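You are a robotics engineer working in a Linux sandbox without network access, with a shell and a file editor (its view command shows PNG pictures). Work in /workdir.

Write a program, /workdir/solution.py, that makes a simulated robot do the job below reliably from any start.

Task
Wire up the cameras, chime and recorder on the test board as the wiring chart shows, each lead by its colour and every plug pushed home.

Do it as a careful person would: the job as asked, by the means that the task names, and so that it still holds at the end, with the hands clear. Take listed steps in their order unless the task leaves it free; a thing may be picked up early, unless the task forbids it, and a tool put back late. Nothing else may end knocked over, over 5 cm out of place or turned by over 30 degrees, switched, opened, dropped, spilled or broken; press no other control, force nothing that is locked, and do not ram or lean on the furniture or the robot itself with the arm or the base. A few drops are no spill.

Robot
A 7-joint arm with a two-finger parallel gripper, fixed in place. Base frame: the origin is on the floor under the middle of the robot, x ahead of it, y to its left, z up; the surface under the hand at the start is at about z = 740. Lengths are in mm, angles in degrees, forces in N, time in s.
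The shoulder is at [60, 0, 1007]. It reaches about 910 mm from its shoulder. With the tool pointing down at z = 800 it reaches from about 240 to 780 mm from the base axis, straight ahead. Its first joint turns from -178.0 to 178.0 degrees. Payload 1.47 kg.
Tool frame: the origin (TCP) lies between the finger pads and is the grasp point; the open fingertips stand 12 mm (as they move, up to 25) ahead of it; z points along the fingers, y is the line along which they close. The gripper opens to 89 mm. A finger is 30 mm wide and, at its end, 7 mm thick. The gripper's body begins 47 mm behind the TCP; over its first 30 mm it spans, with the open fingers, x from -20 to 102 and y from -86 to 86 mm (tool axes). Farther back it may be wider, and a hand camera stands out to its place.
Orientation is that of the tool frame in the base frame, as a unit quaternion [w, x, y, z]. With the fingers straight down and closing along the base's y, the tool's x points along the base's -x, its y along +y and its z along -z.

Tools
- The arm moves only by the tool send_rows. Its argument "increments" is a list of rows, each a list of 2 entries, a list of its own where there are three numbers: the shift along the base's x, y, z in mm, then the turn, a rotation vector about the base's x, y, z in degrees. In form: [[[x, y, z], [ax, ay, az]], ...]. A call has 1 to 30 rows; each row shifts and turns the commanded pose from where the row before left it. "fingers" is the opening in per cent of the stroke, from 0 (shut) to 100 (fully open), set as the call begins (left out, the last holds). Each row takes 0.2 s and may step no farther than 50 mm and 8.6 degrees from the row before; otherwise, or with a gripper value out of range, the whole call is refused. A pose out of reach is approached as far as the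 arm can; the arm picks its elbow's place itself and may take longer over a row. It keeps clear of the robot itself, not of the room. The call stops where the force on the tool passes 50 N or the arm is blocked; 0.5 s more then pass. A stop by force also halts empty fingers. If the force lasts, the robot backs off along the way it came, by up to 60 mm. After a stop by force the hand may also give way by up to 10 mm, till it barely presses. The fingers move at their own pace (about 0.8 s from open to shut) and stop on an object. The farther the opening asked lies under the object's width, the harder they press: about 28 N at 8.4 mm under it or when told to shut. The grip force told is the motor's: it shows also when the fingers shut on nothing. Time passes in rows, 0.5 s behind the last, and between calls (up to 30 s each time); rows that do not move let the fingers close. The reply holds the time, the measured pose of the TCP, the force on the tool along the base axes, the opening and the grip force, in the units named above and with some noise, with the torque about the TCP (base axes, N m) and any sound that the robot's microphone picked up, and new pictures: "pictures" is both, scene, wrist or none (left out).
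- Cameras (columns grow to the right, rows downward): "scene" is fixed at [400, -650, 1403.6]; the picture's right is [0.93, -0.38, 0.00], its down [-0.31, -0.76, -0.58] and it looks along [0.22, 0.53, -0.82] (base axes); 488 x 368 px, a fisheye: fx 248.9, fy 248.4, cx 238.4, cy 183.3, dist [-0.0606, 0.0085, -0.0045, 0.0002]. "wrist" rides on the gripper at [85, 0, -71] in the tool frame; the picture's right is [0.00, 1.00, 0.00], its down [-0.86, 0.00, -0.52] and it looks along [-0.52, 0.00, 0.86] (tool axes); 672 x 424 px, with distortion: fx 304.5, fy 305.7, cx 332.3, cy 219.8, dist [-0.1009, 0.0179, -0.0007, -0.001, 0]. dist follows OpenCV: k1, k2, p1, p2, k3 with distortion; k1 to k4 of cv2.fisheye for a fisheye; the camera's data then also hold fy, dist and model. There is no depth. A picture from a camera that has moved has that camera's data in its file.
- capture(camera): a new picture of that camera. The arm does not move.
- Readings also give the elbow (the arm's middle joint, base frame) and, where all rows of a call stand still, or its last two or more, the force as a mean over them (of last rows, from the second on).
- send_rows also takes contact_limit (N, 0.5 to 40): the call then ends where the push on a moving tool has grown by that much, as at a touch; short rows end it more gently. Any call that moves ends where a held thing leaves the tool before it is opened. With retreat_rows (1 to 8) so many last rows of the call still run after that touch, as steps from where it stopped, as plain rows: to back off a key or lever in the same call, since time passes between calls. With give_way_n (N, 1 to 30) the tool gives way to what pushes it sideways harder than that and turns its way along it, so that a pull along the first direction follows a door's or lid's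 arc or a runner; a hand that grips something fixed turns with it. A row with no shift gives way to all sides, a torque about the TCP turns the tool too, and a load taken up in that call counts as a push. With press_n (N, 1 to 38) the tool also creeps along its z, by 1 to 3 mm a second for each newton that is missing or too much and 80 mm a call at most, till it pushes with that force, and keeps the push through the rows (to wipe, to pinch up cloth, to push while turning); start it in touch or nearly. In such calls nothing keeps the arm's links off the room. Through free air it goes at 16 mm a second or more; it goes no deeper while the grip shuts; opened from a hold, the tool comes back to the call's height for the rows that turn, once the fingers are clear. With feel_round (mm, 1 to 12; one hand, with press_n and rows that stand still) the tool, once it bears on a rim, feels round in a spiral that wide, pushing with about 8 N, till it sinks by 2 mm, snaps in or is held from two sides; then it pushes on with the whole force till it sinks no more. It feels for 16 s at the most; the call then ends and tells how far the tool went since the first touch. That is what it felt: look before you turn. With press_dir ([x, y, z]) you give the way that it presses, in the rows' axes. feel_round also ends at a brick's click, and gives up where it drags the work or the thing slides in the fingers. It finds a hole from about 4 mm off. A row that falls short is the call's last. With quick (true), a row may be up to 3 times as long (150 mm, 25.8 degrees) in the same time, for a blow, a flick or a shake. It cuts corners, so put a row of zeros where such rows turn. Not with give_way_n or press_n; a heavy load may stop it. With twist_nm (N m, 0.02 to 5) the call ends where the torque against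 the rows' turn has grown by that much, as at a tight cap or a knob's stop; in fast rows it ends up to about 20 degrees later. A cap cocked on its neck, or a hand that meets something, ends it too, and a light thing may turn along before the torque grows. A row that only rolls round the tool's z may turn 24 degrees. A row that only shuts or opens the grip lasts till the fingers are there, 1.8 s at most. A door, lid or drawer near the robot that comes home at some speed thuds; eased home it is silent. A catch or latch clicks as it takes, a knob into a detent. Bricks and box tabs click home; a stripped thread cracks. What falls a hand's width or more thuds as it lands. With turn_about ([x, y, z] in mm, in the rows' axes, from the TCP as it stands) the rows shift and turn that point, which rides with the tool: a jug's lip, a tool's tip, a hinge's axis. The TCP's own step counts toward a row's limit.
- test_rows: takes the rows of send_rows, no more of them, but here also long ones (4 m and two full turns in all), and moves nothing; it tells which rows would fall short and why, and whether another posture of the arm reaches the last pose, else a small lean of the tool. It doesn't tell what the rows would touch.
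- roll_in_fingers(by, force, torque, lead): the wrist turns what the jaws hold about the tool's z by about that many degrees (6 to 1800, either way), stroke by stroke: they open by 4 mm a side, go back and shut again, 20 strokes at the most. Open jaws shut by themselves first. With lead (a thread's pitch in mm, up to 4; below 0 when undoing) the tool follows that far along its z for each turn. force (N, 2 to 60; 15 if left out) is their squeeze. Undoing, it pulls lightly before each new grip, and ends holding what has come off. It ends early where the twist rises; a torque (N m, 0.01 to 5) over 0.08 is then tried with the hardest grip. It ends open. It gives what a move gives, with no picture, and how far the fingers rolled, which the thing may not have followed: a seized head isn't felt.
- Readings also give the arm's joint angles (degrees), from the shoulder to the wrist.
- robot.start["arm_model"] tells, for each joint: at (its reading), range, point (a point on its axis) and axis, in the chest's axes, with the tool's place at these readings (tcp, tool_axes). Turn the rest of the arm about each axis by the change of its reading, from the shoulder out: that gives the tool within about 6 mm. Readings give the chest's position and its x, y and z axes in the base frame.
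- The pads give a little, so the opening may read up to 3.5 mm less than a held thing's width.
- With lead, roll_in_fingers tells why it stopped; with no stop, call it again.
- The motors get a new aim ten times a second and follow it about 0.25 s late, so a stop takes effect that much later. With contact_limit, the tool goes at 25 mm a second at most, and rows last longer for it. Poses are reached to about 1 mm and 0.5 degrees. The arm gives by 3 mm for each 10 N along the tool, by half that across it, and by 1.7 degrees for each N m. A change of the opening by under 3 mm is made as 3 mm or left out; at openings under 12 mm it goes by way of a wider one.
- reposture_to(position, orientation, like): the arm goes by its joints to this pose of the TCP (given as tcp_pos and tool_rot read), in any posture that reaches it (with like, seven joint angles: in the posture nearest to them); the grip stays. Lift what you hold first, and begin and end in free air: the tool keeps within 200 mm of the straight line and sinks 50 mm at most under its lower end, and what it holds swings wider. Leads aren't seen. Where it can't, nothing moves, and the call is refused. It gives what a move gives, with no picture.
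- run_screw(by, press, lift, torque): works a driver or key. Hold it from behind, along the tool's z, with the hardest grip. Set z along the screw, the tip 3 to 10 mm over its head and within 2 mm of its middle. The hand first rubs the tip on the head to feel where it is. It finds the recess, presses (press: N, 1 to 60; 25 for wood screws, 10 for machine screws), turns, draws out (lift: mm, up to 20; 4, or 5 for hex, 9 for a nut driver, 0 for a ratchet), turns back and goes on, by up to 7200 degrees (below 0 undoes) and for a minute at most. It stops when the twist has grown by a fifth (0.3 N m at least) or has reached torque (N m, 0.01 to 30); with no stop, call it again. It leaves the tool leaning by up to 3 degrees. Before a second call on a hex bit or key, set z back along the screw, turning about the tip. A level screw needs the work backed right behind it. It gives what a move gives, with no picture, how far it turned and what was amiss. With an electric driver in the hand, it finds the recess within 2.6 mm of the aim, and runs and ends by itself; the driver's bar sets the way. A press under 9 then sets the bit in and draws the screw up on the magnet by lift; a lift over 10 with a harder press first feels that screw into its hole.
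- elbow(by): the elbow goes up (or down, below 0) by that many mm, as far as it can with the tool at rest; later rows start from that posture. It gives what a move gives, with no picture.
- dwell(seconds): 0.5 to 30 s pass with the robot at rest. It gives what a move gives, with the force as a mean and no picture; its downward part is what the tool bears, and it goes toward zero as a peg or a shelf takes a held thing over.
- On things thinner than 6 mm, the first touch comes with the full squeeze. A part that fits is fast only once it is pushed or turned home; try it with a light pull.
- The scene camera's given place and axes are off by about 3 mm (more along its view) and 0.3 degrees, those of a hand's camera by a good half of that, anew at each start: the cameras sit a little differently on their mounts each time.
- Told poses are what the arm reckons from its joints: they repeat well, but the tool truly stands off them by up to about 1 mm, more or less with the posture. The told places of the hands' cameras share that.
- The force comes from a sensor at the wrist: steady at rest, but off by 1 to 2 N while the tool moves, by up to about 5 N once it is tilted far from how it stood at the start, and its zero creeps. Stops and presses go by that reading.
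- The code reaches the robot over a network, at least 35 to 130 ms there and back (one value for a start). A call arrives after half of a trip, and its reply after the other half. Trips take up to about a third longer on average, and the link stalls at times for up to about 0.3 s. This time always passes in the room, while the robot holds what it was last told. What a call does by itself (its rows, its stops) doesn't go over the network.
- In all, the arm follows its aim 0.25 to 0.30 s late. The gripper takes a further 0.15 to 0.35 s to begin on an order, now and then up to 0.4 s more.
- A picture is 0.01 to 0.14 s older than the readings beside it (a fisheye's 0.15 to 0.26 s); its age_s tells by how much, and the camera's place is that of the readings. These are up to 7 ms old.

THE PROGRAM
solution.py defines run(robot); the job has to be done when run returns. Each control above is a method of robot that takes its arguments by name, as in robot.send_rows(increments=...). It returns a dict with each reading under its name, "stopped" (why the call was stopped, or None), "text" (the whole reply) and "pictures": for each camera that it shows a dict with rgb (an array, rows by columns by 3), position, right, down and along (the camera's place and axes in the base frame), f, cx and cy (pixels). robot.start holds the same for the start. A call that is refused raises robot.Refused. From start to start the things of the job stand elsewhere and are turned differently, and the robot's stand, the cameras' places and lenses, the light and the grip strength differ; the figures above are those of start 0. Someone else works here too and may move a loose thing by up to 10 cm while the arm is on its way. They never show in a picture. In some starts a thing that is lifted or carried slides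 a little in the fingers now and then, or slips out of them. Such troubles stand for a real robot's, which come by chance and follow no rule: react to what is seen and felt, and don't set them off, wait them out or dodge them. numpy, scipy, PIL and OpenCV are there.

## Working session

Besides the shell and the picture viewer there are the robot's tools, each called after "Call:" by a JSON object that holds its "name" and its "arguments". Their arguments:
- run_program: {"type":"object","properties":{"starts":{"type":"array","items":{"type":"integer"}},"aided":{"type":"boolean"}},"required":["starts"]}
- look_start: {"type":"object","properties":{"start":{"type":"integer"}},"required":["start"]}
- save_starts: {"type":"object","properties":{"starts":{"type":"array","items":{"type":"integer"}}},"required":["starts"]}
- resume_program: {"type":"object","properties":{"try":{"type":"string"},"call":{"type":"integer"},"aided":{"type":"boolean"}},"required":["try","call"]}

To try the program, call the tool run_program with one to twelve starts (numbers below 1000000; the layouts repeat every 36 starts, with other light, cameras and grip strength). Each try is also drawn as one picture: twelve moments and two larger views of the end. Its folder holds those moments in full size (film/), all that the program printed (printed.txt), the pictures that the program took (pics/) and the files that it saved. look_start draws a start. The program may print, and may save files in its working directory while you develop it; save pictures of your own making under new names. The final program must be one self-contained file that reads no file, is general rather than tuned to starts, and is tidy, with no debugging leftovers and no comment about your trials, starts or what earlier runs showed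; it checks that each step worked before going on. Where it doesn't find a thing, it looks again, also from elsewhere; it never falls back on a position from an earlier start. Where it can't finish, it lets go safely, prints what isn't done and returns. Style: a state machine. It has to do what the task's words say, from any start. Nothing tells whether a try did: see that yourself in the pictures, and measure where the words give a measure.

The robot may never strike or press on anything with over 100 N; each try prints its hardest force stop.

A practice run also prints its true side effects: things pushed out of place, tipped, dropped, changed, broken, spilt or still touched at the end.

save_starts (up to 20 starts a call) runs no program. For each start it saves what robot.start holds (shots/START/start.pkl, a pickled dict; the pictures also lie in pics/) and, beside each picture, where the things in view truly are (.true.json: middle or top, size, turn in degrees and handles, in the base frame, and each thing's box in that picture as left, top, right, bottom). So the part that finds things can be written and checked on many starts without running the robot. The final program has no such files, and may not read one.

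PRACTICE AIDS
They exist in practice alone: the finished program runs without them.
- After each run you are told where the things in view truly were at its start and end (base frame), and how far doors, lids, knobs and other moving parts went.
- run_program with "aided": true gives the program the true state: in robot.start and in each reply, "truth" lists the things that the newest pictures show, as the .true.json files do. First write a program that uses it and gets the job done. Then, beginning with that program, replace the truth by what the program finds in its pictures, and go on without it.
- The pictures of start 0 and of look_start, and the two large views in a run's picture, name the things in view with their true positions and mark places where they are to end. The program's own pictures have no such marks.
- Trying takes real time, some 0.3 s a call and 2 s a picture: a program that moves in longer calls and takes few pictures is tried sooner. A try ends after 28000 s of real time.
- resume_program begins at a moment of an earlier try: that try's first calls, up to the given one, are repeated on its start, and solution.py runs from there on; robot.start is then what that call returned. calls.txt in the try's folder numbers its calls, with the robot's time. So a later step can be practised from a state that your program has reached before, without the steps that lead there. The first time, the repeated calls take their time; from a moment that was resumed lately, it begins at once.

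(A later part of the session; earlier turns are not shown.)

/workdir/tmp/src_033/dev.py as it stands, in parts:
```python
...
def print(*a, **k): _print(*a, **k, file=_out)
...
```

```bash
cd /workdir && sed -n 790,1150p solution.py
```

```text
        if self.hold is None:
            arm.move(([u, -45, 70], angles), ([u, -45, 14], angles), step=25, fingers=OPEN)
            if not arm.slide(-22 * UP, 2, contact_limit=3):
                self.board.felt.append(self.board.origin[2] + arm.tip[2] - hold_at(TILT).above)
            arm.move(([u, -60, 70], angles))

    def survey(self):
        """Sight the sockets' holes from both sides, which also tells how the camera sits."""
        views = []
        self.mind_elbow()
        self.arm.move(([-205, -120, 150], (90, TILT)))
        for heading, stands in ((0, (-205, 35, 245)), (180, (235, 20, -225))):
            self.feel_floor(stands[0])
            views += [self.arm.move(([u, -120, 70], (heading, TILT)), look=True, fingers=OPEN) for u in stands]
        self.surveyed = self.confirmed = self.board.adjust(views, self.empty())
        self.loose = {colour: [] for colour in INKS}
        return State.SEARCH if self.surveyed else State.FIND_BOARD

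    def resight(self):
        """After a mishap, make sure that the sockets are still where they were."""
        u, misses = self.nearest_empty(self.arm.tip[0]), []
        self.mind_elbow()
        for shift, heading in ((60, 180), (-60, 0)):
            view = self.arm.move(([np.clip(u + shift, -270, 290), -120, 70], (heading, TILT)), look=True, fingers=OPEN)
            misses += [miss for miss in self.board.misses(view, self.empty()) if miss < np.inf]
        self.confirmed = bool(misses) and np.median(misses) < 2.0
        return State.SEARCH if self.confirmed else State.FIND_BOARD

    # ------------------------------------------------------------ finding a plug

    def note_plugs(self, view, colours):
        """Bring the list of loose plugs up to date with a picture; after each vain sweep a poorer
        likeness will do."""
        scan, camera = Scan(view, self.board, 5.0), self.board.from_base(view.place)
        seats = [self.board.socket(index) - 13 * INWARD for index in self.wired]
        taken = [(camera + (seat - camera) * (camera[2] - 5.0) / (camera[2] - seat[2]))[:2] for seat in seats]
        for colour in colours:
            found = [plug for plug in scan.plugs(colour, {SOCKETS[index].kind for index in self.wanted(colour)})
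                     if plug.score > 0.76 - 0.03 * self.sweeps[colour] and scan.shows(plug)
                     and all(np.linalg.norm(plug.middle - place) > 18 for place in taken)]
            self.loose[colour] = found + [plug for plug in self.loose[colour] if not scan.shows(plug)]
        return scan

    def forget(self, plug):
        self.loose[self.colour] = [other for other in self.loose[self.colour] if other is not plug]

    def sweep(self, colours, attempt):
        """Look along the whole board for the plugs of these leads, from other places at each attempt."""
        stops = [(-330, 180), (-200, 180), (-70, 180), (100, 0), (230, 0), (345, 0)]
        shift, v = ((0, -125), (35, -85), (70, -150))[attempt]
        for u, heading in stops if self.arm.tip[0] < 0 else stops[::-1]:
            stop = under_camera([u - np.sign(u) * shift, v], heading, TILT, 170 - shift)
            self.note_plugs(self.arm.move(stop, look=True), colours)

    def choose(self, colours):
        """The plug to take next.  A lead is finished before another is begun, the power leads come
        first, and plugs near the devices go before those that their cables would come to lie on."""
        plugs = [(colour, plug) for colour in colours for plug in self.loose[colour]]
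        return max(plugs, key=lambda pair: (pair[1] is self.plug, pair[0] == self.colour, pair[1].score > 0.78,
                                            pair[1].kind is not NETWORK, pair[1].middle[1]))

    def search(self):
        """Pick the next plug; look for a lead first if none of its plugs is known."""
        self.mind_elbow()
        if self.hovers[self.colour] >= MOST_HOVERS:
            self.loose[self.colour], self.hovers[self.colour] = [], 0
        colours = [colour for colour in INKS
                   if self.wanted(colour) and (self.loose[colour] or self.sweeps[colour] < MOST_SWEEPS)]
        unseen = [colour for colour in colours if not self.loose[colour]]
        if not colours:
            return State.INSPECT
        if unseen:
            self.sweep(colours, max(self.sweeps[colour] for colour in unseen))
            self.sweeps.update(unseen)
            return State.SEARCH
        self.colour, self.plug = self.choose(colours)
        return State.HOVER

    def hover(self):
        """Look at the plug from right above it; the holes in the picture show if the board stayed."""
        guess = self.plug
        self.hovers[self.colour] += 1
        tip, angles = under_camera(np.minimum(guess.middle, [np.inf, -25]), np.clip(guess.heading, 0, 180), TILT, 60)
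        tip[1] = min(tip[1], -55)
        view = self.arm.move((tip, angles), look=True, fingers=OPEN)
        if not self.confirmed and min(self.board.misses(view, self.empty()), default=0) > 3.0:
            return State.RESIGHT
        self.forget(guess)
        self.scan = self.note_plugs(view, [self.colour])
        for plug in self.loose[self.colour]:
            sockets = [index for index in self.wanted(self.colour) if SOCKETS[index].kind is plug.kind]
            if sockets and np.linalg.norm(plug.middle - guess.middle) < 14 and self.scan.shows(plug):
                self.forget(plug)
                self.plug, self.socket = plug, sockets[0]
                return State.GRASP
        return State.SEARCH

    # ------------------------------------------------------------ taking a plug

    def seat(self, hold):
        """Where the fingertips are when the plug that they hold is home."""
        u, v, _ = self.board.socket(self.socket)
        height = self.board.floor() + SOCKET_Z - SOCKETS[self.socket].kind.height / 2
        return np.array([u, v - hold.behind, height + hold.above])

    def tip_at(self, plug, hold):
        """Where the fingertips are when they hold a plug that lies on the board."""
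        middle = np.append(plug.middle, self.board.floor() + hold.above)
        return middle + (plug.kind.body / 2 - hold.behind) * way(plug.heading)

    def best_hold(self, least, plug=None, socket=True):
        """The most upright hold, which has the most of the pads on the plug, that the arm can bring
        to a lying plug and to the socket."""
        for tilt in range(max(least, SOCKETS[self.socket].tilt if socket else 0), 23):
            hold, stops = hold_at(tilt), []
            if plug:
                stops.append((self.tip_at(plug, hold) + 70 * UP, (plug.heading, tilt)))
            if socket:
                stops.append((self.seat(hold) + 10 * INWARD, (90, tilt)))
            if self.arm.reaches(*stops):
                break
        return hold

    def rise(self):
        self.arm.move((np.append(self.arm.tip[:2], 50), self.arm.angles), step=25)

    def grasp(self):
        """Set the fingers down on the board beside the plug, so that its height in them is known.
        Where a cable lies there they stay above it, and a plug that is then ill held is only moved;
        every second attempt goes ahead regardless."""
        arm, board, plug = self.arm, self.board, self.plug
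        self.grasps[self.socket] += 1
        self.sweeps[self.colour] = self.hovers[self.colour] = 0
        self.confirmed, self.checked = False, set()
        least = least_tilt(plug.middle, plug.heading)
        hold = self.best_hold(least, plug)
        wary = self.grasps[self.socket] % 2 == 1
        crowded = wary and self.scan.crowded(plug)
        needs_depth = wary and (plug.kind in SLIGHT or hold.tilt > TILT)
        if crowded and needs_depth:
            hold = self.best_hold(least, plug, socket=False)
        tip, angles = self.tip_at(plug, hold), (plug.heading, hold.tilt)
        arm.move((np.append(tip[:2], 55), angles))
        arm.move((tip + 15 * UP, angles), step=5, contact_limit=6)
        touched = not arm.slide((CABLE - 15 if crowded else -27) * UP, 2, contact_limit=3)
        high = arm.tip[2] - tip[2]
        if high > CABLE + 2:
            self.rise()
            return State.NUDGE
        raised = high > 1.9 or high > 0 and not touched
        if touched and raised:
            arm.slide(1.0 * UP, 1)
        elif touched and high > -1.9:
            board.felt.append(board.origin[2] + arm.tip[2] - hold.above)
        self.gripping = True
        arm.fingers(0)
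        self.hold = hold._replace(above=arm.tip[2] - board.floor()) if raised else hold
        if self.holding() and not self.holding_squarely() and plug.middle[1] < -100:
            self.square(tip + 5 * UP, angles)
        if self.holding():
            clear = arm.tip + min(0.0, -50 - plug.middle[1]) * INWARD        # of plugs that stand out above
            arm.move((clear + 5 * UP, angles), (clear + 45 * UP, angles), step=15)
        if not self.holding():
            return State.RECOVER
        return State.INSERT if self.holding_squarely() and not (raised and needs_depth) else State.LAY_DOWN

    def square(self, tip, angles):
        """A plug that its cable has rolled onto an edge jams between the pads: grip it with the hand
        rolled to one side, or else to the other.  A network lead's ends cross, which twists it leftward."""
        arm = self.arm
        for roll in (-15, 15) if self.plug.kind is NETWORK else (15, -15):
            if not self.holding_squarely():
                arm.fingers(25)
                arm.move((tip, (*angles, roll / 2)), (tip, (*angles, roll)), contact_limit=8)
                arm.fingers(0)
        self.hold = self.hold._replace(above=arm.tip[2] - self.board.floor() - 3)

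    def nudge(self):
        """Push a plug back by its nose, out from beside whatever keeps the fingers off the board."""
        arm, plug = self.arm, self.plug
        ahead = way(plug.heading)
        front = np.append(plug.middle, self.board.floor() + 8) + (plug.kind.body / 2 + plug.kind.nose + PAD + 6) * ahead
        angles = (plug.heading, max(least_tilt(front, plug.heading), TILT))
        self.loose[self.colour].append(plug)
        if front[1] < -30 and arm.reaches((front + 50 * UP, angles)):
            arm.move((front + 45 * UP, angles), (front + 15 * UP, angles), step=25, fingers=0)
            if arm.slide(-15 * UP, 2, contact_limit=3):
                arm.slide(-45 * ahead, 4, contact_limit=5)
            self.rise()
        return State.SEARCH

    def lay_down(self):
        """Put the held plug on a clear patch of the board, to take it anew."""
        arm = self.arm
        self.plug = self.plug._replace(middle=self.scan.clear_spot(self.plug))
        tip, angles = self.tip_at(self.plug, self.hold), (self.plug.heading, self.hold.tilt)
        arm.move((tip + 42 * UP, angles), (tip + 22 * UP, angles), step=20)
        arm.slide(-30 * UP, 2, contact_limit=3)
        self.let_go()
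        self.rise()
        self.loose[self.colour].append(self.plug)
        return State.RESIGHT

    # ------------------------------------------------------------ plugging in

    def push(self, feel):
        """Press the plug into its socket, harder step by step and then rocking it, and each time give
        way to what pushed it aside or tipped it.  Tells whether it snapped home."""
        arm, kind = self.arm, SOCKETS[self.socket].kind
        ahead, home, unloaded = self.hold.behind + kind.nose, self.seat(self.hold)[1], arm.force

        def press(force, rock):
            shift = np.clip(GIVE * (arm.force - unloaded) * [1, 0, 1], -2.5, 2.5)
            turn = (self.hold.tilt + rock - arm.angles[1]) * RIGHT
            count = max(2, int(np.linalg.norm(turn) / 3))
            arm.press(force, ahead, [(shift / count, turn / count)] * count + [STILL] * 3)

        arm.heard = ""
        if feel:
            arm.press(20, ahead, [STILL] * 3, feel_round=4)
        rock = 0
        for force, next_rock in PUSHES + (() if kind in SLIGHT else HARD_PUSHES):
            missed = force > 16 and arm.tip[1] < home - kind.nose + 1.0
            slipped = arm.tip[1] > home + 2.5 or not self.holding_squarely()
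            if "snap" in arm.heard or missed or slipped:
                break
            rock = next_rock
            press(force, rock)
        press(1, rock)
        press(1, rock)
        if "snap" in arm.heard:
            self.snapped.add(self.socket)
        return self.socket in self.snapped

    def insert(self):
        """Aim the plug at its socket; if it doesn't go home, draw back and feel for the hole."""
        self.hold = pitched(self.hold, PITCHES[self.balks[self.socket] % len(PITCHES)])
        arm, seat, angles = self.arm, self.seat(self.hold), (90, self.hold.tilt)
        before = seat - (SOCKETS[self.socket].kind.nose + 3) * INWARD
        arm.move(([seat[0], -100, seat[2] + 10], angles), step=25)
        for feel in (False, True):
            if not self.holding_squarely():
                break
            arm.move((before - 9 * INWARD, angles), (before, angles), step=5, contact_limit=8)
            if self.push(feel):
                self.let_go()
                return State.CHECK
            slipped = arm.tip[1] > seat[1]
            arm.slide((before[1] - 12 - arm.tip[1]) * INWARD, 5)
            if slipped:
                break
        self.balks[self.socket] += self.holding()
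        return State.RECOVER

    def standing_out(self, view, index):
        """How far the plug in a socket stands out from home, or None if none is seen in it."""
        kind = SOCKETS[index].kind
        home = self.board.socket(index)[:2] - [0, kind.body / 2]
        plug = Scan(view, self.board, SOCKET_Z).fit(self.wiring[index], kind, home, 90)
        aside, gap = home - plug.middle - [0, WHITE_FADE * (self.wiring[index] == "white")]
        return gap if plug.score > 0.62 and abs(aside) < 4 and abs(plug.heading - 90) < 8 and gap < kind.nose else None

    def hole_open(self):
        """Whether the socket's hole shows from before it."""
        u = SOCKETS[self.socket].u
        side = np.sign(u)
        view = self.arm.move(([u - 60 * side, -120, 70], (90 - 90 * side, TILT)), look=True)
        return min(self.board.misses(view, [self.socket]), default=0) < np.inf

    def check(self):
        """With the hand off the plug, see from above that it sits against the device.  One that
        doesn't show there is home if it snapped and still fills the hole."""
        arm, u = self.arm, SOCKETS[self.socket].u
        if arm.tip[2] < 55:
            arm.move((arm.tip + [0, -5, 40], arm.angles))
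        for shift in (0, -15, 15):
            self.gap = self.standing_out(arm.move(under_camera([u + shift, -22], 90, TILT, 75), look=True), self.socket)
            if self.gap is not None:
                break
        if self.gap is None:
            home = self.socket in self.snapped and not self.hole_open()
        else:
            home = self.gap < HOME_GAP
        if home:
            self.wired.add(self.socket)
            self.checked.add(self.socket)
            return State.SEARCH
        self.wired.discard(self.socket)
        self.snapped.discard(self.socket)
        self.loose[self.wiring[self.socket]] = []
        return State.RESEAT if self.gap is not None and self.reseats[self.socket] < 3 else State.RESIGHT

    def reseat(self):
        """Take hold of a plug that stands out of its socket and push it in."""
        arm = self.arm
        self.reseats[self.socket] += 1
        self.hold = self.best_hold(3)
        tip, angles = self.seat(self.hold) - self.gap * INWARD, (90, self.hold.tilt)
        arm.move((tip + 35 * UP, angles), fingers=OPEN)
        arm.move((tip, angles), step=5, contact_limit=4)
        arm.fingers(0)
        self.gripping = True
        if not self.holding():
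            return State.RECOVER
        self.push(feel=False)
        self.let_go()
        return State.CHECK

    def recover(self):
        """Draw back from whatever stopped the hand.  A lead that got away has to be looked for anew."""
        arm = self.arm
        if not self.holding():
            if self.gripping:
                self.loose[self.colour] = []
            self.let_go()
        if arm.tip[1] > -50 and 15 < arm.tip[2] < 130:
            arm.slide(-25 * INWARD, 8)
        if arm.tip[2] < 60:
            arm.slide((61 - arm.tip[2]) * UP, 10)
        if self.holding():
            return State.LAY_DOWN
        if self.socket in self.snapped - self.wired:
            return State.CHECK
        if not self.empty():
            return State.INSPECT
        return State.RESIGHT if self.surveyed else State.FIND_BOARD

    # ------------------------------------------------------------ the end

    def inspect(self):
        """Look along the sockets once more, as later work may have tugged at a lead; then give the
        leads that were left a second round."""
        stands = np.array([278, 120, -50, -255])
        for stand in stands:
            view = self.arm.move(under_camera([stand, -22], 90, TILT, 75), look=True)
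            for index in sorted(self.wired - self.checked):
                if stands[np.abs(stands - SOCKETS[index].u).argmin()] == stand:
                    gap = self.standing_out(view, index)
                    if gap is None or gap > HOME_GAP:
                        self.socket = index
                        return State.CHECK
        if self.second_round or not self.empty():
            return State.FINISH
        self.second_round = True
        self.grasps.clear()
        self.sweeps.clear()
        return State.FIND_BOARD

    def finish(self):
        """Leave nothing in the fingers and take the hand well clear."""
        if self.holding():
            with suppress(Blocked):
                self.lay_down()
        self.let_go()
        if self.arm.tip[2] < 250:
            self.go_to_rest()
        return State.DONE


def run(robot):
    Job(robot).run()
```

```bash
cd /workdir && cat mkdev.sh mkfin.sh; cat src/dev.py | head -120; cp solution.py tmp/solution_033.py; cp -r src tmp/src_033
```

```text
cd /workdir; sh build.sh src/a_head.py src/b_view.py src/c_board.py src/d_chart.py src/e_plugs.py src/f_arm.py src/g_job.py src/dev.py
cd /workdir; sh build.sh src/a_head.py src/b_view.py src/c_board.py src/d_chart.py src/e_plugs.py src/f_arm.py src/g_job.py src/h_run.py


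# ======== DEV ========
import pickle, sys
np.set_printoptions(precision=2, suppress=True, linewidth=200)
_out = open('dev.txt', 'w', buffering=1); _print = print
def print(*a, **k): _print(*a, **k, file=_out)
class Spy:
    def __init__(s, robot):
        s.rb, s.start, s.Refused, s.log, s.n, s.job = robot, robot.start, robot.Refused, [], 0, None
        s.note('start', robot.start, {})
    def note(s, name, r, kw):
        f = sys._getframe(2); tag = []
        while f and f.f_code.co_name != 'run':
            if f.f_code.co_name not in ('send', 'move', 'slide', 'call', 'fingers', 'view'): tag.append(f'{f.f_code.co_name}:{f.f_lineno}')
            f = f.f_back
        e = {k: v for k, v in r.items() if k not in ('pictures', 'arm_model')}
        e.update(n=s.n, call=name, tag=tag, kw={k: v for k, v in kw.items() if k != 'increments'}, pic=list((r.get('pictures') or {})))
        if s.job is not None and getattr(s.job, 'arm', None):
            b = s.job.arm.board; e['board'] = (b.origin.copy(), b.yaw, b.mount.copy(), b.offsets.copy())
            e['lead'] = (s.job.colour, s.job.socket)
            if 'tcp_pos' in r:
                w, x, y, z = r['tool_rot']; R = b.axes.T @ Rotation.from_quat([x, y, z, w]).as_matrix()
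                h, ro, p = Rotation.from_matrix(R @ np.diag([1., -1, -1])).as_euler('ZXY', degrees=True)
                extra = [l.replace('the force on the tool changed by as much as was asked','LIM').replace('stopped in ','')[:110] for l in r['text'].split('\n') if l and not l.startswith(('time', 'tcp_pos', 'tool_rot', 'wrist_', 'gripper_w', 'grip_f', 'joint', 'elbow', 'chest', 'mean', 'pictur'))]
                print(f"#{s.n} t{r['time']:.0f} {tag[0] if tag else ''} F{np.round(b.from_base(r['tcp_pos']) + 25 * R[:, 2], 1).tolist()} A{np.round([h % 360, -p, ro], 1).tolist()} w{r['gripper_width']} f{np.round(b.axes.T @ r['wrist_force']).astype(int).tolist()} j{np.round(r['joint angles']).astype(int).tolist()}{' PIC' if e['pic'] else ''}", *extra)
        s.log.append(e); s.n += 1
        if e['pic']: s.dump()
    def dump(s): pickle.dump(s.log, open('log.pkl', 'wb'))
    def __getattr__(s, name):
        def call(**kw):
            r = getattr(s.rb, name)(**kw); s.note(name, r, kw); return r
        return call
import os, time, traceback
START = int(os.getcwd().split('start')[-1].split('/')[0].split('_')[0]) if 'start' in os.getcwd() else 0
class DevJob(Job):
    pass
try: exec(open('/workdir/src/variants.py').read())
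except FileNotFoundError: pass
def _wrap(name):
    inner = getattr(DevJob, name)
    def f(self):
        t = time.process_time(); nxt = inner(self)
        print(f"== {name} -> {nxt.name} {self.colour} s{self.socket} gap={None if self.gap is None else round(self.gap,1)} plug={self.plug and (self.plug.kind.name, self.plug.middle.round(1).tolist(), round(self.plug.heading,1), round(self.plug.score,2))} tilt={self.hold and self.hold.tilt} cpu{time.process_time()-t:.1f}")
        self.trace.append(name)
        return nxt
    setattr(DevJob, name, f)
for _s in State:
    if _s is not State.DONE: _wrap(_s.name.lower())
def run(robot):
    spy = Spy(robot); job = DevJob(spy); spy.job = job; job.trace = []
    try: job.run()
    except Exception: print(traceback.format_exc()); _print(traceback.format_exc()[-300:])
    finally:
        spy.dump(); c = Counter(job.trace)
        _print('wired', len(job.wired), {k: c[k] for k in ('find_board', 'hover', 'grasp', 'lay_down', 'reseat', 'resight', 'recover', 'nudge') if c[k]}, 'unwind', sum(e['call'] == 'reposture_to' for e in spy.log), 'short', sum('out of reach' in e['text'] for e in spy.log if e['call'] == 'send_rows'))
```

```bash
cd /workdir && ls src && sh mkdev.sh && wc -l solution.py
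```

```text
a_head.py
b_view.py
c_board.py
d_chart.py
dev.py
e_plugs.py
f_arm.py
g_job.py
h_run.py
x2.py
xr.py
1204 solution.py
```

Call:
{"name": "run_program", "arguments": {"starts": [472]}}

```text
start 472: the program ran to its end; ended at 527 s after 237 calls; force stops 0; side effects: none; picture: runs/034_start472/film.png
truly, at the start (base frame, mm): black lead middle [366.0, 490.0, 750.0]; black usb plug middle [299.0, 585.0, 752.0], turned 45.0 degrees; black small usb plug middle [271.0, 557.0, 752.0], turned 45.0 degrees; white lead middle [309.0, 434.0, 750.0]; white usb plug middle [243.0, 529.0, 752.0], turned 45.0 degrees; white small usb plug middle [214.0, 500.0, 752.0], turned 45.0 degrees; red lead middle [514.0, 285.0, 750.0]; red usb plug middle [447.0, 380.0, 752.0], turned 45.0 degrees; red round plug middle [419.0, 352.0, 753.0], turned 45.0 degrees; blue lead middle [719.0, 137.0, 751.0]; blue network plug middle [650.0, 233.0, 754.0], turned 45.0 degrees; blue network plug middle [622.0, 205.0, 754.0], turned 45.0 degrees; yellow lead middle [662.0, 80.0, 751.0]; yellow network plug middle [594.0, 177.0, 754.0], turned 45.0 degrees; yellow network plug middle [565.0, 149.0, 754.0], turned 45.0 degrees
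truly, at the end (base frame, mm): black lead middle [447.0, 501.0, 768.0]; black usb plug middle [557.0, 465.0, 786.0], turned -45.0 degrees; black small usb plug middle [386.0, 636.0, 786.0], turned -45.0 degrees; white lead middle [421.0, 445.0, 766.0]; white usb plug middle [531.0, 491.0, 786.0], turned -45.0 degrees; white small usb plug middle [460.0, 561.0, 786.0], turned -45.0 degrees; red lead middle [589.0, 326.0, 767.0]; red usb plug middle [584.0, 438.0, 786.0], turned -45.0 degrees; red round plug middle [641.0, 381.0, 786.0], turned -45.0 degrees; blue lead middle [754.0, 219.0, 765.0]; blue network plug middle [677.0, 349.0, 786.0], turned -45.0 degrees; blue network plug middle [835.0, 191.0, 786.0], turned -46.0 degrees; yellow lead middle [721.0, 203.0, 766.0]; yellow network plug middle [708.0, 318.0, 786.0], turned -45.0 degrees; yellow network plug middle [772.0, 255.0, 786.0], turned -45.0 degrees; test board middle [571.0, 382.0, 799.0], turned -45.0 degrees
wired 10 {'find_board': 1, 'hover': 13, 'grasp': 10} unwind 0 short 0
```

```bash
cd /workdir && python - <<'E'
import re
def rd(p):
    r=[]
    for l in open(p):
        m=re.match(r'(\d+) ([\d.]+) s (\w+)',l)
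        if m: r.append((int(m[1]),float(m[2]),m[3]))
    return r
a=rd('runs/033_start472/calls.txt'); b=rd('runs/034_start472/calls.txt')
print(len(a),len(b))
da=[round(y[1]-x[1],1) for x,y in zip(a,a[1:])]; db=[round(y[1]-x[1],1) for x,y in zip(b,b[1:])]
for i in range(0,len(da),20):
    print(i+2,'A',da[i:i+20]); print(i+2,'B',db[i:i+20])
E
sed -n 1,30p runs/034_start472/dev.txt | cut -c1-170
```

```text
234 237
2 A [2.7, 4.7, 3.7, 1.4, 1.4, 1.5, 1.2, 3.5, 2.8, 1.4, 1.4, 1.5, 1.4, 4.9, 2.6, 1.4, 1.5, 1.4, 1.4, 2.6]
2 B [3.1, 4.7, 3.8, 1.5, 1.4, 1.5, 1.4, 3.7, 2.6, 1.4, 1.5, 1.4, 1.5, 4.8, 2.6, 1.5, 1.4, 1.5, 1.4, 2.6]
22 A [4.4, 3.5, 2.4, 2.1, 1.2, 3.6, 2.4, 2.1, 3.7, 2.2, 1.2, 3.3, 2.2, 2.5, 1.8, 6.4, 6.8, 10.8, 6.0, 6.7]
22 B [4.4, 3.5, 2.3, 2.3, 1.2, 3.2, 2.1, 2.1, 3.6, 2.1, 1.2, 3.5, 2.0, 2.3, 1.6, 5.3, 5.6, 10.9, 7.8, 6.3]
42 A [10.2, 1.6, 1.2, 2.3, 2.5, 1.7, 1.4, 3.4, 3.7, 1.6, 1.7, 1.6, 1.7, 1.6, 2.3, 1.2, 1.2, 3.8, 2.4, 1.5]
42 B [11.0, 1.4, 1.2, 2.3, 2.5, 1.7, 1.5, 3.2, 3.6, 1.7, 1.6, 1.7, 1.7, 1.6, 2.7, 1.1, 1.2, 3.7, 1.6, 1.2]
62 A [1.1, 2.3, 2.8, 1.6, 1.5, 3.2, 3.7, 1.6, 1.7, 1.6, 1.7, 1.6, 1.5, 1.0, 1.3, 4.5, 1.7, 1.0, 2.3, 2.7]
62 B [2.5, 2.7, 1.7, 1.5, 3.4, 3.6, 1.7, 1.6, 1.7, 1.6, 1.7, 2.5, 1.0, 1.3, 3.6, 1.6, 1.9, 3.0, 2.7, 1.6]
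82 A [2.4, 1.5, 3.2, 3.7, 1.7, 1.6, 1.7, 1.6, 1.7, 2.3, 1.2, 1.2, 3.9, 1.2, 1.1, 2.3, 2.7, 1.7, 1.4, 3.1]
82 B [1.5, 3.2, 3.7, 1.6, 1.7, 1.6, 1.7, 1.6, 2.3, 1.1, 1.2, 4.4, 1.2, 1.0, 2.4, 2.8, 1.6, 1.4, 3.2, 4.5]
102 A [3.6, 1.7, 1.6, 1.8, 1.6, 1.7, 2.3, 1.2, 1.2, 3.7, 1.4, 1.4, 2.3, 2.7, 1.7, 1.5, 3.2, 3.7, 1.6, 1.8]
102 B [1.7, 1.6, 1.7, 1.6, 1.7, 2.3, 1.0, 1.3, 3.8, 1.1, 1.1, 2.3, 2.8, 1.4, 1.6, 3.2, 3.7, 1.6, 1.7, 1.6]
122 A [1.6, 1.7, 1.8, 1.1, 1.2, 3.8, 2.6, 1.4, 1.1, 2.2, 2.7, 1.6, 1.5, 2.8, 3.7, 1.6, 1.7, 1.6, 1.7, 1.7]
122 B [1.7, 1.5, 1.2, 5.5, 1.7, 1.6, 1.9, 1.9, 1.5, 3.5, 2.0, 1.0, 1.0, 3.1, 2.9, 2.0, 1.5, 3.0, 3.6, 1.7]
142 A [2.3, 1.1, 2.1, 3.9, 1.1, 2.0, 3.1, 2.8, 2.0, 1.5, 3.0, 3.5, 1.6, 1.7, 1.6, 1.6, 1.7, 1.8, 1.1, 1.4]
142 B [1.6, 1.7, 1.6, 1.7, 2.7, 1.0, 1.3, 3.6, 1.0, 1.2, 2.2, 2.8, 2.1, 1.4, 3.1, 3.4, 1.7, 1.6, 1.7, 1.6]
162 A [3.8, 2.6, 1.1, 0.1, 0.1, 0.1, 0.0, 0.1, 0.1, 0.1, 0.0, 1.1, 2.0, 2.8, 1.7, 1.6, 2.4, 3.5, 1.6, 1.7]
162 B [1.5, 1.0, 1.2, 3.7, 2.5, 0.9, 0.1, 0.1, 0.1, 0.1, 0.0, 0.1, 0.1, 0.1, 1.0, 2.2, 2.7, 1.6, 1.5, 2.6]
182 A [1.6, 1.7, 1.6, 2.0, 1.0, 1.3, 3.6, 1.5, 1.2, 2.2, 2.6, 1.7, 1.5, 3.2, 3.5, 1.6, 1.7, 1.7, 1.6, 1.7]
182 B [3.5, 1.7, 1.7, 1.6, 1.7, 1.6, 1.9, 1.0, 1.3, 3.7, 0.9, 1.9, 2.2, 2.7, 1.7, 1.4, 3.1, 3.6, 1.6, 1.7]
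202 A [1.9, 1.0, 1.3, 3.6, 7.1, 2.6, 2.9, 6.9, 3.0, 2.7, 4.4, 1.4, 1.1, 2.2, 2.8, 1.6, 1.5, 3.4, 3.5, 1.6]
202 B [1.6, 1.7, 1.7, 1.9, 1.0, 2.0, 3.7, 6.8, 2.5, 2.6, 6.5, 2.5, 2.6, 4.2, 0.9, 1.1, 2.2, 2.7, 1.7, 1.4]
222 A [1.7, 1.6, 1.7, 1.6, 1.7, 1.0, 1.3, 1.5, 2.0, 2.6, 3.0, 1.7, 2.5]
222 B [3.5, 3.4, 1.8, 1.6, 1.7, 1.6, 1.7, 1.4, 1.1, 1.2, 1.6, 1.9, 2.6, 2.8, 1.5, 2.5]
#1 t5 find_board:756 F[455.0, 118.0, 379.3] A[14.6, 35.9, -0.1] w0.0 f[0, 0, 0] j[17, -42, 0, 138, -2, 48, 4] PIC
#2 t8 look_over:744 F[-0.1, -92.8, 349.8] A[90.1, 30.9, -0.2] w0.0 f[0, 0, 0] j[32, -6, 3, 110, 8, 45, -15] PIC
== find_board -> BRACE None sNone gap=None plug=None tilt=None cpu2.1
#3 t13 brace:770 F[-29.7, -35.0, 20.8] A[90.1, 12.0, 0.1] w0.0 f[0, 0, 0] j[38, 35, 2, 103, 0, 31, -6]
#4 t17 brace:771 F[-29.1, 12.3, 19.5] A[89.7, 11.1, 0.1] w0.0 f[0, -3, 1] j[38, 43, 2, 87, 0, 38, -5] row 16: LIM; the commanded pose now lies on the row's line, as far a
#5 t18 press:578 F[-29.0, 12.3, 19.4] A[90.0, 11.1, 0.0] w0.0 f[-1, -15, 5] j[38, 43, 2, 87, 0, 38, -5]
#6 t20 press:578 F[-29.1, 12.4, 19.4] A[90.0, 10.7, 0.0] w0.0 f[-1, -22, 7] j[39, 44, 2, 87, -1, 39, -5]
#7 t21 press:578 F[-29.0, 12.3, 19.6] A[89.9, 10.3, -0.0] w0.0 f[-1, -29, 10] j[39, 44, 2, 86, -1, 40, -5]
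#8 t23 brace:775 F[-29.8, -21.1, 75.2] A[89.9, 13.9, 0.2] w0.0 f[0, 0, 0] j[37, 30, 3, 100, 0, 36, -6]
#9 t26 brace:770 F[233.4, -34.5, 19.0] A[90.3, 11.8, -0.2] w0.0 f[0, 0, 0] j[16, 55, 3, 66, 4, 48, -30]
#10 t29 brace:771 F[235.7, -10.8, 19.1] A[90.0, 10.6, 0.1] w0.0 f[-2, -3, 1] j[17, 64, 3, 50, 3, 57, -28] row 10: LIM; the commanded pose now lies on the row's line, as f
#11 t30 press:578 F[236.3, -10.7, 18.6] A[90.0, 10.0, 0.3] w0.0 f[-5, -17, 5] j[17, 66, 3, 47, 3, 59, -28]
#12 t32 press:578 F[236.3, -10.8, 18.6] A[90.0, 9.4, 0.5] w0.0 f[-7, -24, 8] j[17, 66, 3, 45, 2, 60, -28]
#13 t33 press:578 F[236.4, -10.8, 18.7] A[90.1, 9.2, 0.5] w0.0 f[-8, -28, 9] j[17, 67, 3, 44, 2, 62, -28]
#14 t35 brace:775 F[236.0, -44.8, 74.1] A[89.7, 13.7, -0.4] w0.0 f[0, 0, 0] j[14, 47, 4, 72, 4, 49, -30]
#15 t40 brace:770 F[-204.7, -34.9, 19.6] A[90.2, 11.6, 0.1] w0.0 f[0, 0, 0] j[53, 41, 4, 92, -8, 36, 16]
#16 t42 brace:771 F[-204.9, -10.2, 20.4] A[90.1, 11.0, 0.0] w0.0 f[0, -2, 1] j[52, 46, 4, 82, -7, 41, 15] row 10: LIM; the commanded pose now lies on the row's line, as f
#17 t44 press:578 F[-205.0, -10.1, 19.9] A[90.1, 11.0, -0.1] w0.0 f[2, -18, 7] j[52, 46, 4, 82, -7, 41, 15]
#18 t45 press:578 F[-204.9, -10.1, 20.0] A[90.1, 10.5, -0.2] w0.0 f[3, -24, 9] j[52, 46, 4, 81, -7, 42, 15]
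#19 t47 press:578 F[-205.0, -10.1, 20.1] A[90.1, 10.1, -0.1] w0.0 f[3, -30, 12] j[52, 47, 4, 81, -7, 43, 15]
#20 t48 brace:775 F[-204.4, -43.5, 74.4] A[90.2, 13.6, 0.1] w0.0 f[0, 0, 0] j[53, 33, 4, 96, -8, 38, 16]
#21 t51 look_over:744 F[0.1, -92.6, 350.3] A[89.8, 31.1, -0.1] w0.0 f[0, 0, 0] j[34, -1, 2, 105, 7, 45, -13] PIC
== brace -> READ_CHART None sNone gap=None plug=None tilt=None cpu0.8
#22 t55 read_chart:784 F[30.0, -130.1, 260.3] A[180.1, 27.9, -38.1] w0.0 f[0, 0, 0] j[26, 5, -8, 113, 54, 56, -156] PIC
== read_chart -> SURVEY None sNone gap=None plug=None tilt=None cpu0.0
#23 t59 survey:800 F[-206.0, -120.0, 150.1] A[90.0, 11.8, 0.1] w0.0 f[0, 0, 0] j[51, 16, 7, 108, -6, 45, 17]
#24 t61 feel_floor:791 F[-205.4, -44.7, 14.3] A[90.0, 12.0, 0.1] w28.1 f[0, 0, 0] j[52, 41, 5, 94, -9, 34, 17]
#25 t63 feel_floor:792 F[-205.5, -45.0, 3.4] A[90.0, 11.8, 0.1] w28.1 f[0, 0, 1] j[52, 42, 5, 93, -10, 33, 17] row 8: LIM; the commanded pose now lies on the row's line, 
#26 t64 feel_floor:794 F[-204.6, -59.8, 70.0] A[90.0, 12.2, 0.0] w28.1 f[0, 0, 0] j[51, 32, 6, 97, -9, 39, 17]
#27 t68 survey:803 F[-204.8, -120.4, 70.0] A[360.0, 12.0, -0.1] w28.1 f[0, 0, 0] j[73, 33, -14, 94, -4, 58, 108] PIC
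```

```bash
cd /workdir && grep -h -i -E "force on the tool (passed|rose|exceed)|50 N|force limit|passed" runs/02[89]_*/dev.txt runs/03*/dev.txt | cut -c1-260 | head -20; echo ---; grep -l -i -E "50 N|passed" runs/0[123]*/dev.txt | head -30
```

```text
#537 t1423 grasp:943 F[172.9, -160.0, 9.4] A[177.9, 3.2, -0.2] w14.1 f[0, -1, 6] j[35, 14, -3, 134, 7, 33, -107] stops so far: 1, the hardest at 50 N row 1: the force on the tool passed its limit at 50 N (the readings are from after the stop); the commanded po
#538 t1425 grasp:946 F[172.5, -160.4, 52.3] A[178.0, 3.2, -0.1] w14.1 f[0, 0, 0] j[35, 8, -3, 133, 6, 40, -105] stops so far: 1, the hardest at 50 N
#539 t1428 insert:1013 F[143.8, -99.8, 47.7] A[90.1, 3.0, 0.3] w14.4 f[0, 0, 1] j[47, 15, -9, 125, 5, 37, -11] stops so far: 1, the hardest at 50 N
#540 t1431 insert:1017 F[143.9, -33.6, 37.7] A[90.1, 2.9, 0.3] w14.4 f[0, 0, 1] j[48, 27, -10, 109, 8, 42, -12] stops so far: 1, the hardest at 50 N
#541 t1433 press:578 F[144.2, -31.5, 36.0] A[90.0, 2.2, -0.0] w14.1 f[0, -9, 2] j[48, 28, -10, 108, 8, 43, -11] stops so far: 1, the hardest at 50 N
#542 t1434 press:578 F[144.2, -31.5, 35.5] A[89.9, 2.5, -0.0] w14.1 f[-1, -15, 5] j[48, 28, -10, 108, 8, 42, -11] stops so far: 1, the hardest at 50 N
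#543 t1436 press:578 F[143.3, -30.8, 39.2] A[89.9, 4.6, -0.0] w14.1 f[0, 0, 1] j[48, 26, -10, 110, 8, 39, -12] stops so far: 1, the hardest at 50 N
#544 t1438 press:578 F[143.5, -30.2, 39.7] A[89.9, 2.8, -0.1] w14.1 f[0, -3, 2] j[48, 28, -10, 108, 8, 42, -11] stops so far: 1, the hardest at 50 N
#545 t1439 insert:1022 F[143.5, -44.4, 39.7] A[89.9, 3.0, 0.0] w0.0 f[0, 0, 1] j[48, 25, -10, 112, 7, 41, -11] stops so far: 1, the hardest at 50 N row 4: the held thing left the tool; the commanded pose is now the measured one
#546 t1441 let_go:726 F[143.5, -44.4, 39.7] A[89.9, 3.0, 0.0] w28.1 f[0, 0, 1] j[48, 25, -10, 112, 7, 41, -11] stops so far: 1, the hardest at 50 N
#547 t1442 recover:1089 F[143.2, -69.5, 39.6] A[89.9, 3.0, 0.0] w28.1 f[0, 1, 1] j[48, 21, -11, 118, 7, 38, -11] stops so far: 1, the hardest at 50 N
#548 t1444 recover:1091 F[143.2, -69.2, 61.2] A[89.9, 3.0, 0.0] w28.1 f[0, 0, 1] j[49, 19, -11, 117, 6, 41, -11] stops so far: 1, the hardest at 50 N
#549 t1447 resight:812 F[203.1, -119.5, 70.3] A[179.9, 11.9, -0.2] w28.1 f[0, 0, 1] j[23, 16, 3, 118, 14, 50, -118] PIC stops so far: 1, the hardest at 50 N
#550 t1453 resight:812 F[83.3, -120.2, 69.8] A[360.0, 12.0, 0.0] w28.1 f[0, 0, 0] j[59, 12, -9, 125, -14, 45, 105] PIC stops so far: 1, the hardest at 50 N
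#551 t1455 sweep:841 F[281.8, -125.5, 170.5] A[360.0, 12.0, 0.0] w28.1 f[0, 1, 0] j[45, 6, -18, 116, -12, 55, 78] PIC stops so far: 1, the hardest at 50 N
#552 t1458 sweep:841 F[166.9, -125.1, 169.5] A[0.1, 12.1, 0.0] w28.1 f[0, 1, 0] j[52, 2, -11, 120, -14, 58, 93] PIC stops so far: 1, the hardest at 50 N
#553 t1461 sweep:841 F[36.8, -124.9, 170.3] A[0.1, 12.1, 0.0] w28.1 f[0, 0, 1] j[59, 3, -3, 117, -13, 62, 108] PIC stops so far: 1, the hardest at 50 N
#554 t1469 sweep:841 F[-6.4, -124.2, 169.9] A[180.0, 11.9, 0.2] w28.1 f[0, 0, 1] j[60, 2, -10, 119, 14, 58, -92] PIC stops so far: 1, the hardest at 50 N
#555 t1472 sweep:841 F[-136.6, -125.1, 170.1] A[179.9, 11.8, 0.2] w28.1 f[0, 0, 1] j[67, 7, -2, 114, 14, 56, -77] PIC stops so far: 1, the hardest at 50 N
#556 t1475 sweep:841 F[-267.2, -124.4, 170.2] A[180.1, 12.0, -0.1] w28.1 f[0, 0, 1] j[74, 18, 4, 101, 11, 55, -62] PIC stops so far: 1, the hardest at 50 N
---
runs/017_start22/dev.txt
runs/017_start3/dev.txt
runs/022_start16/dev.txt
runs/022_start2/dev.txt
runs/023_start290/dev.txt
runs/023_start303/dev.txt
runs/023_start304/dev.txt
runs/023_start305/dev.txt
runs/023_start320/dev.txt
runs/030_start440/dev.txt
runs/031_start440/dev.txt
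runs/031_start443/dev.txt
runs/032_start435/dev.txt
```

```bash
cd /workdir && sh mkfin.sh && cmp solution.py tmp/solution_033.py && echo same
```

```text
same
```

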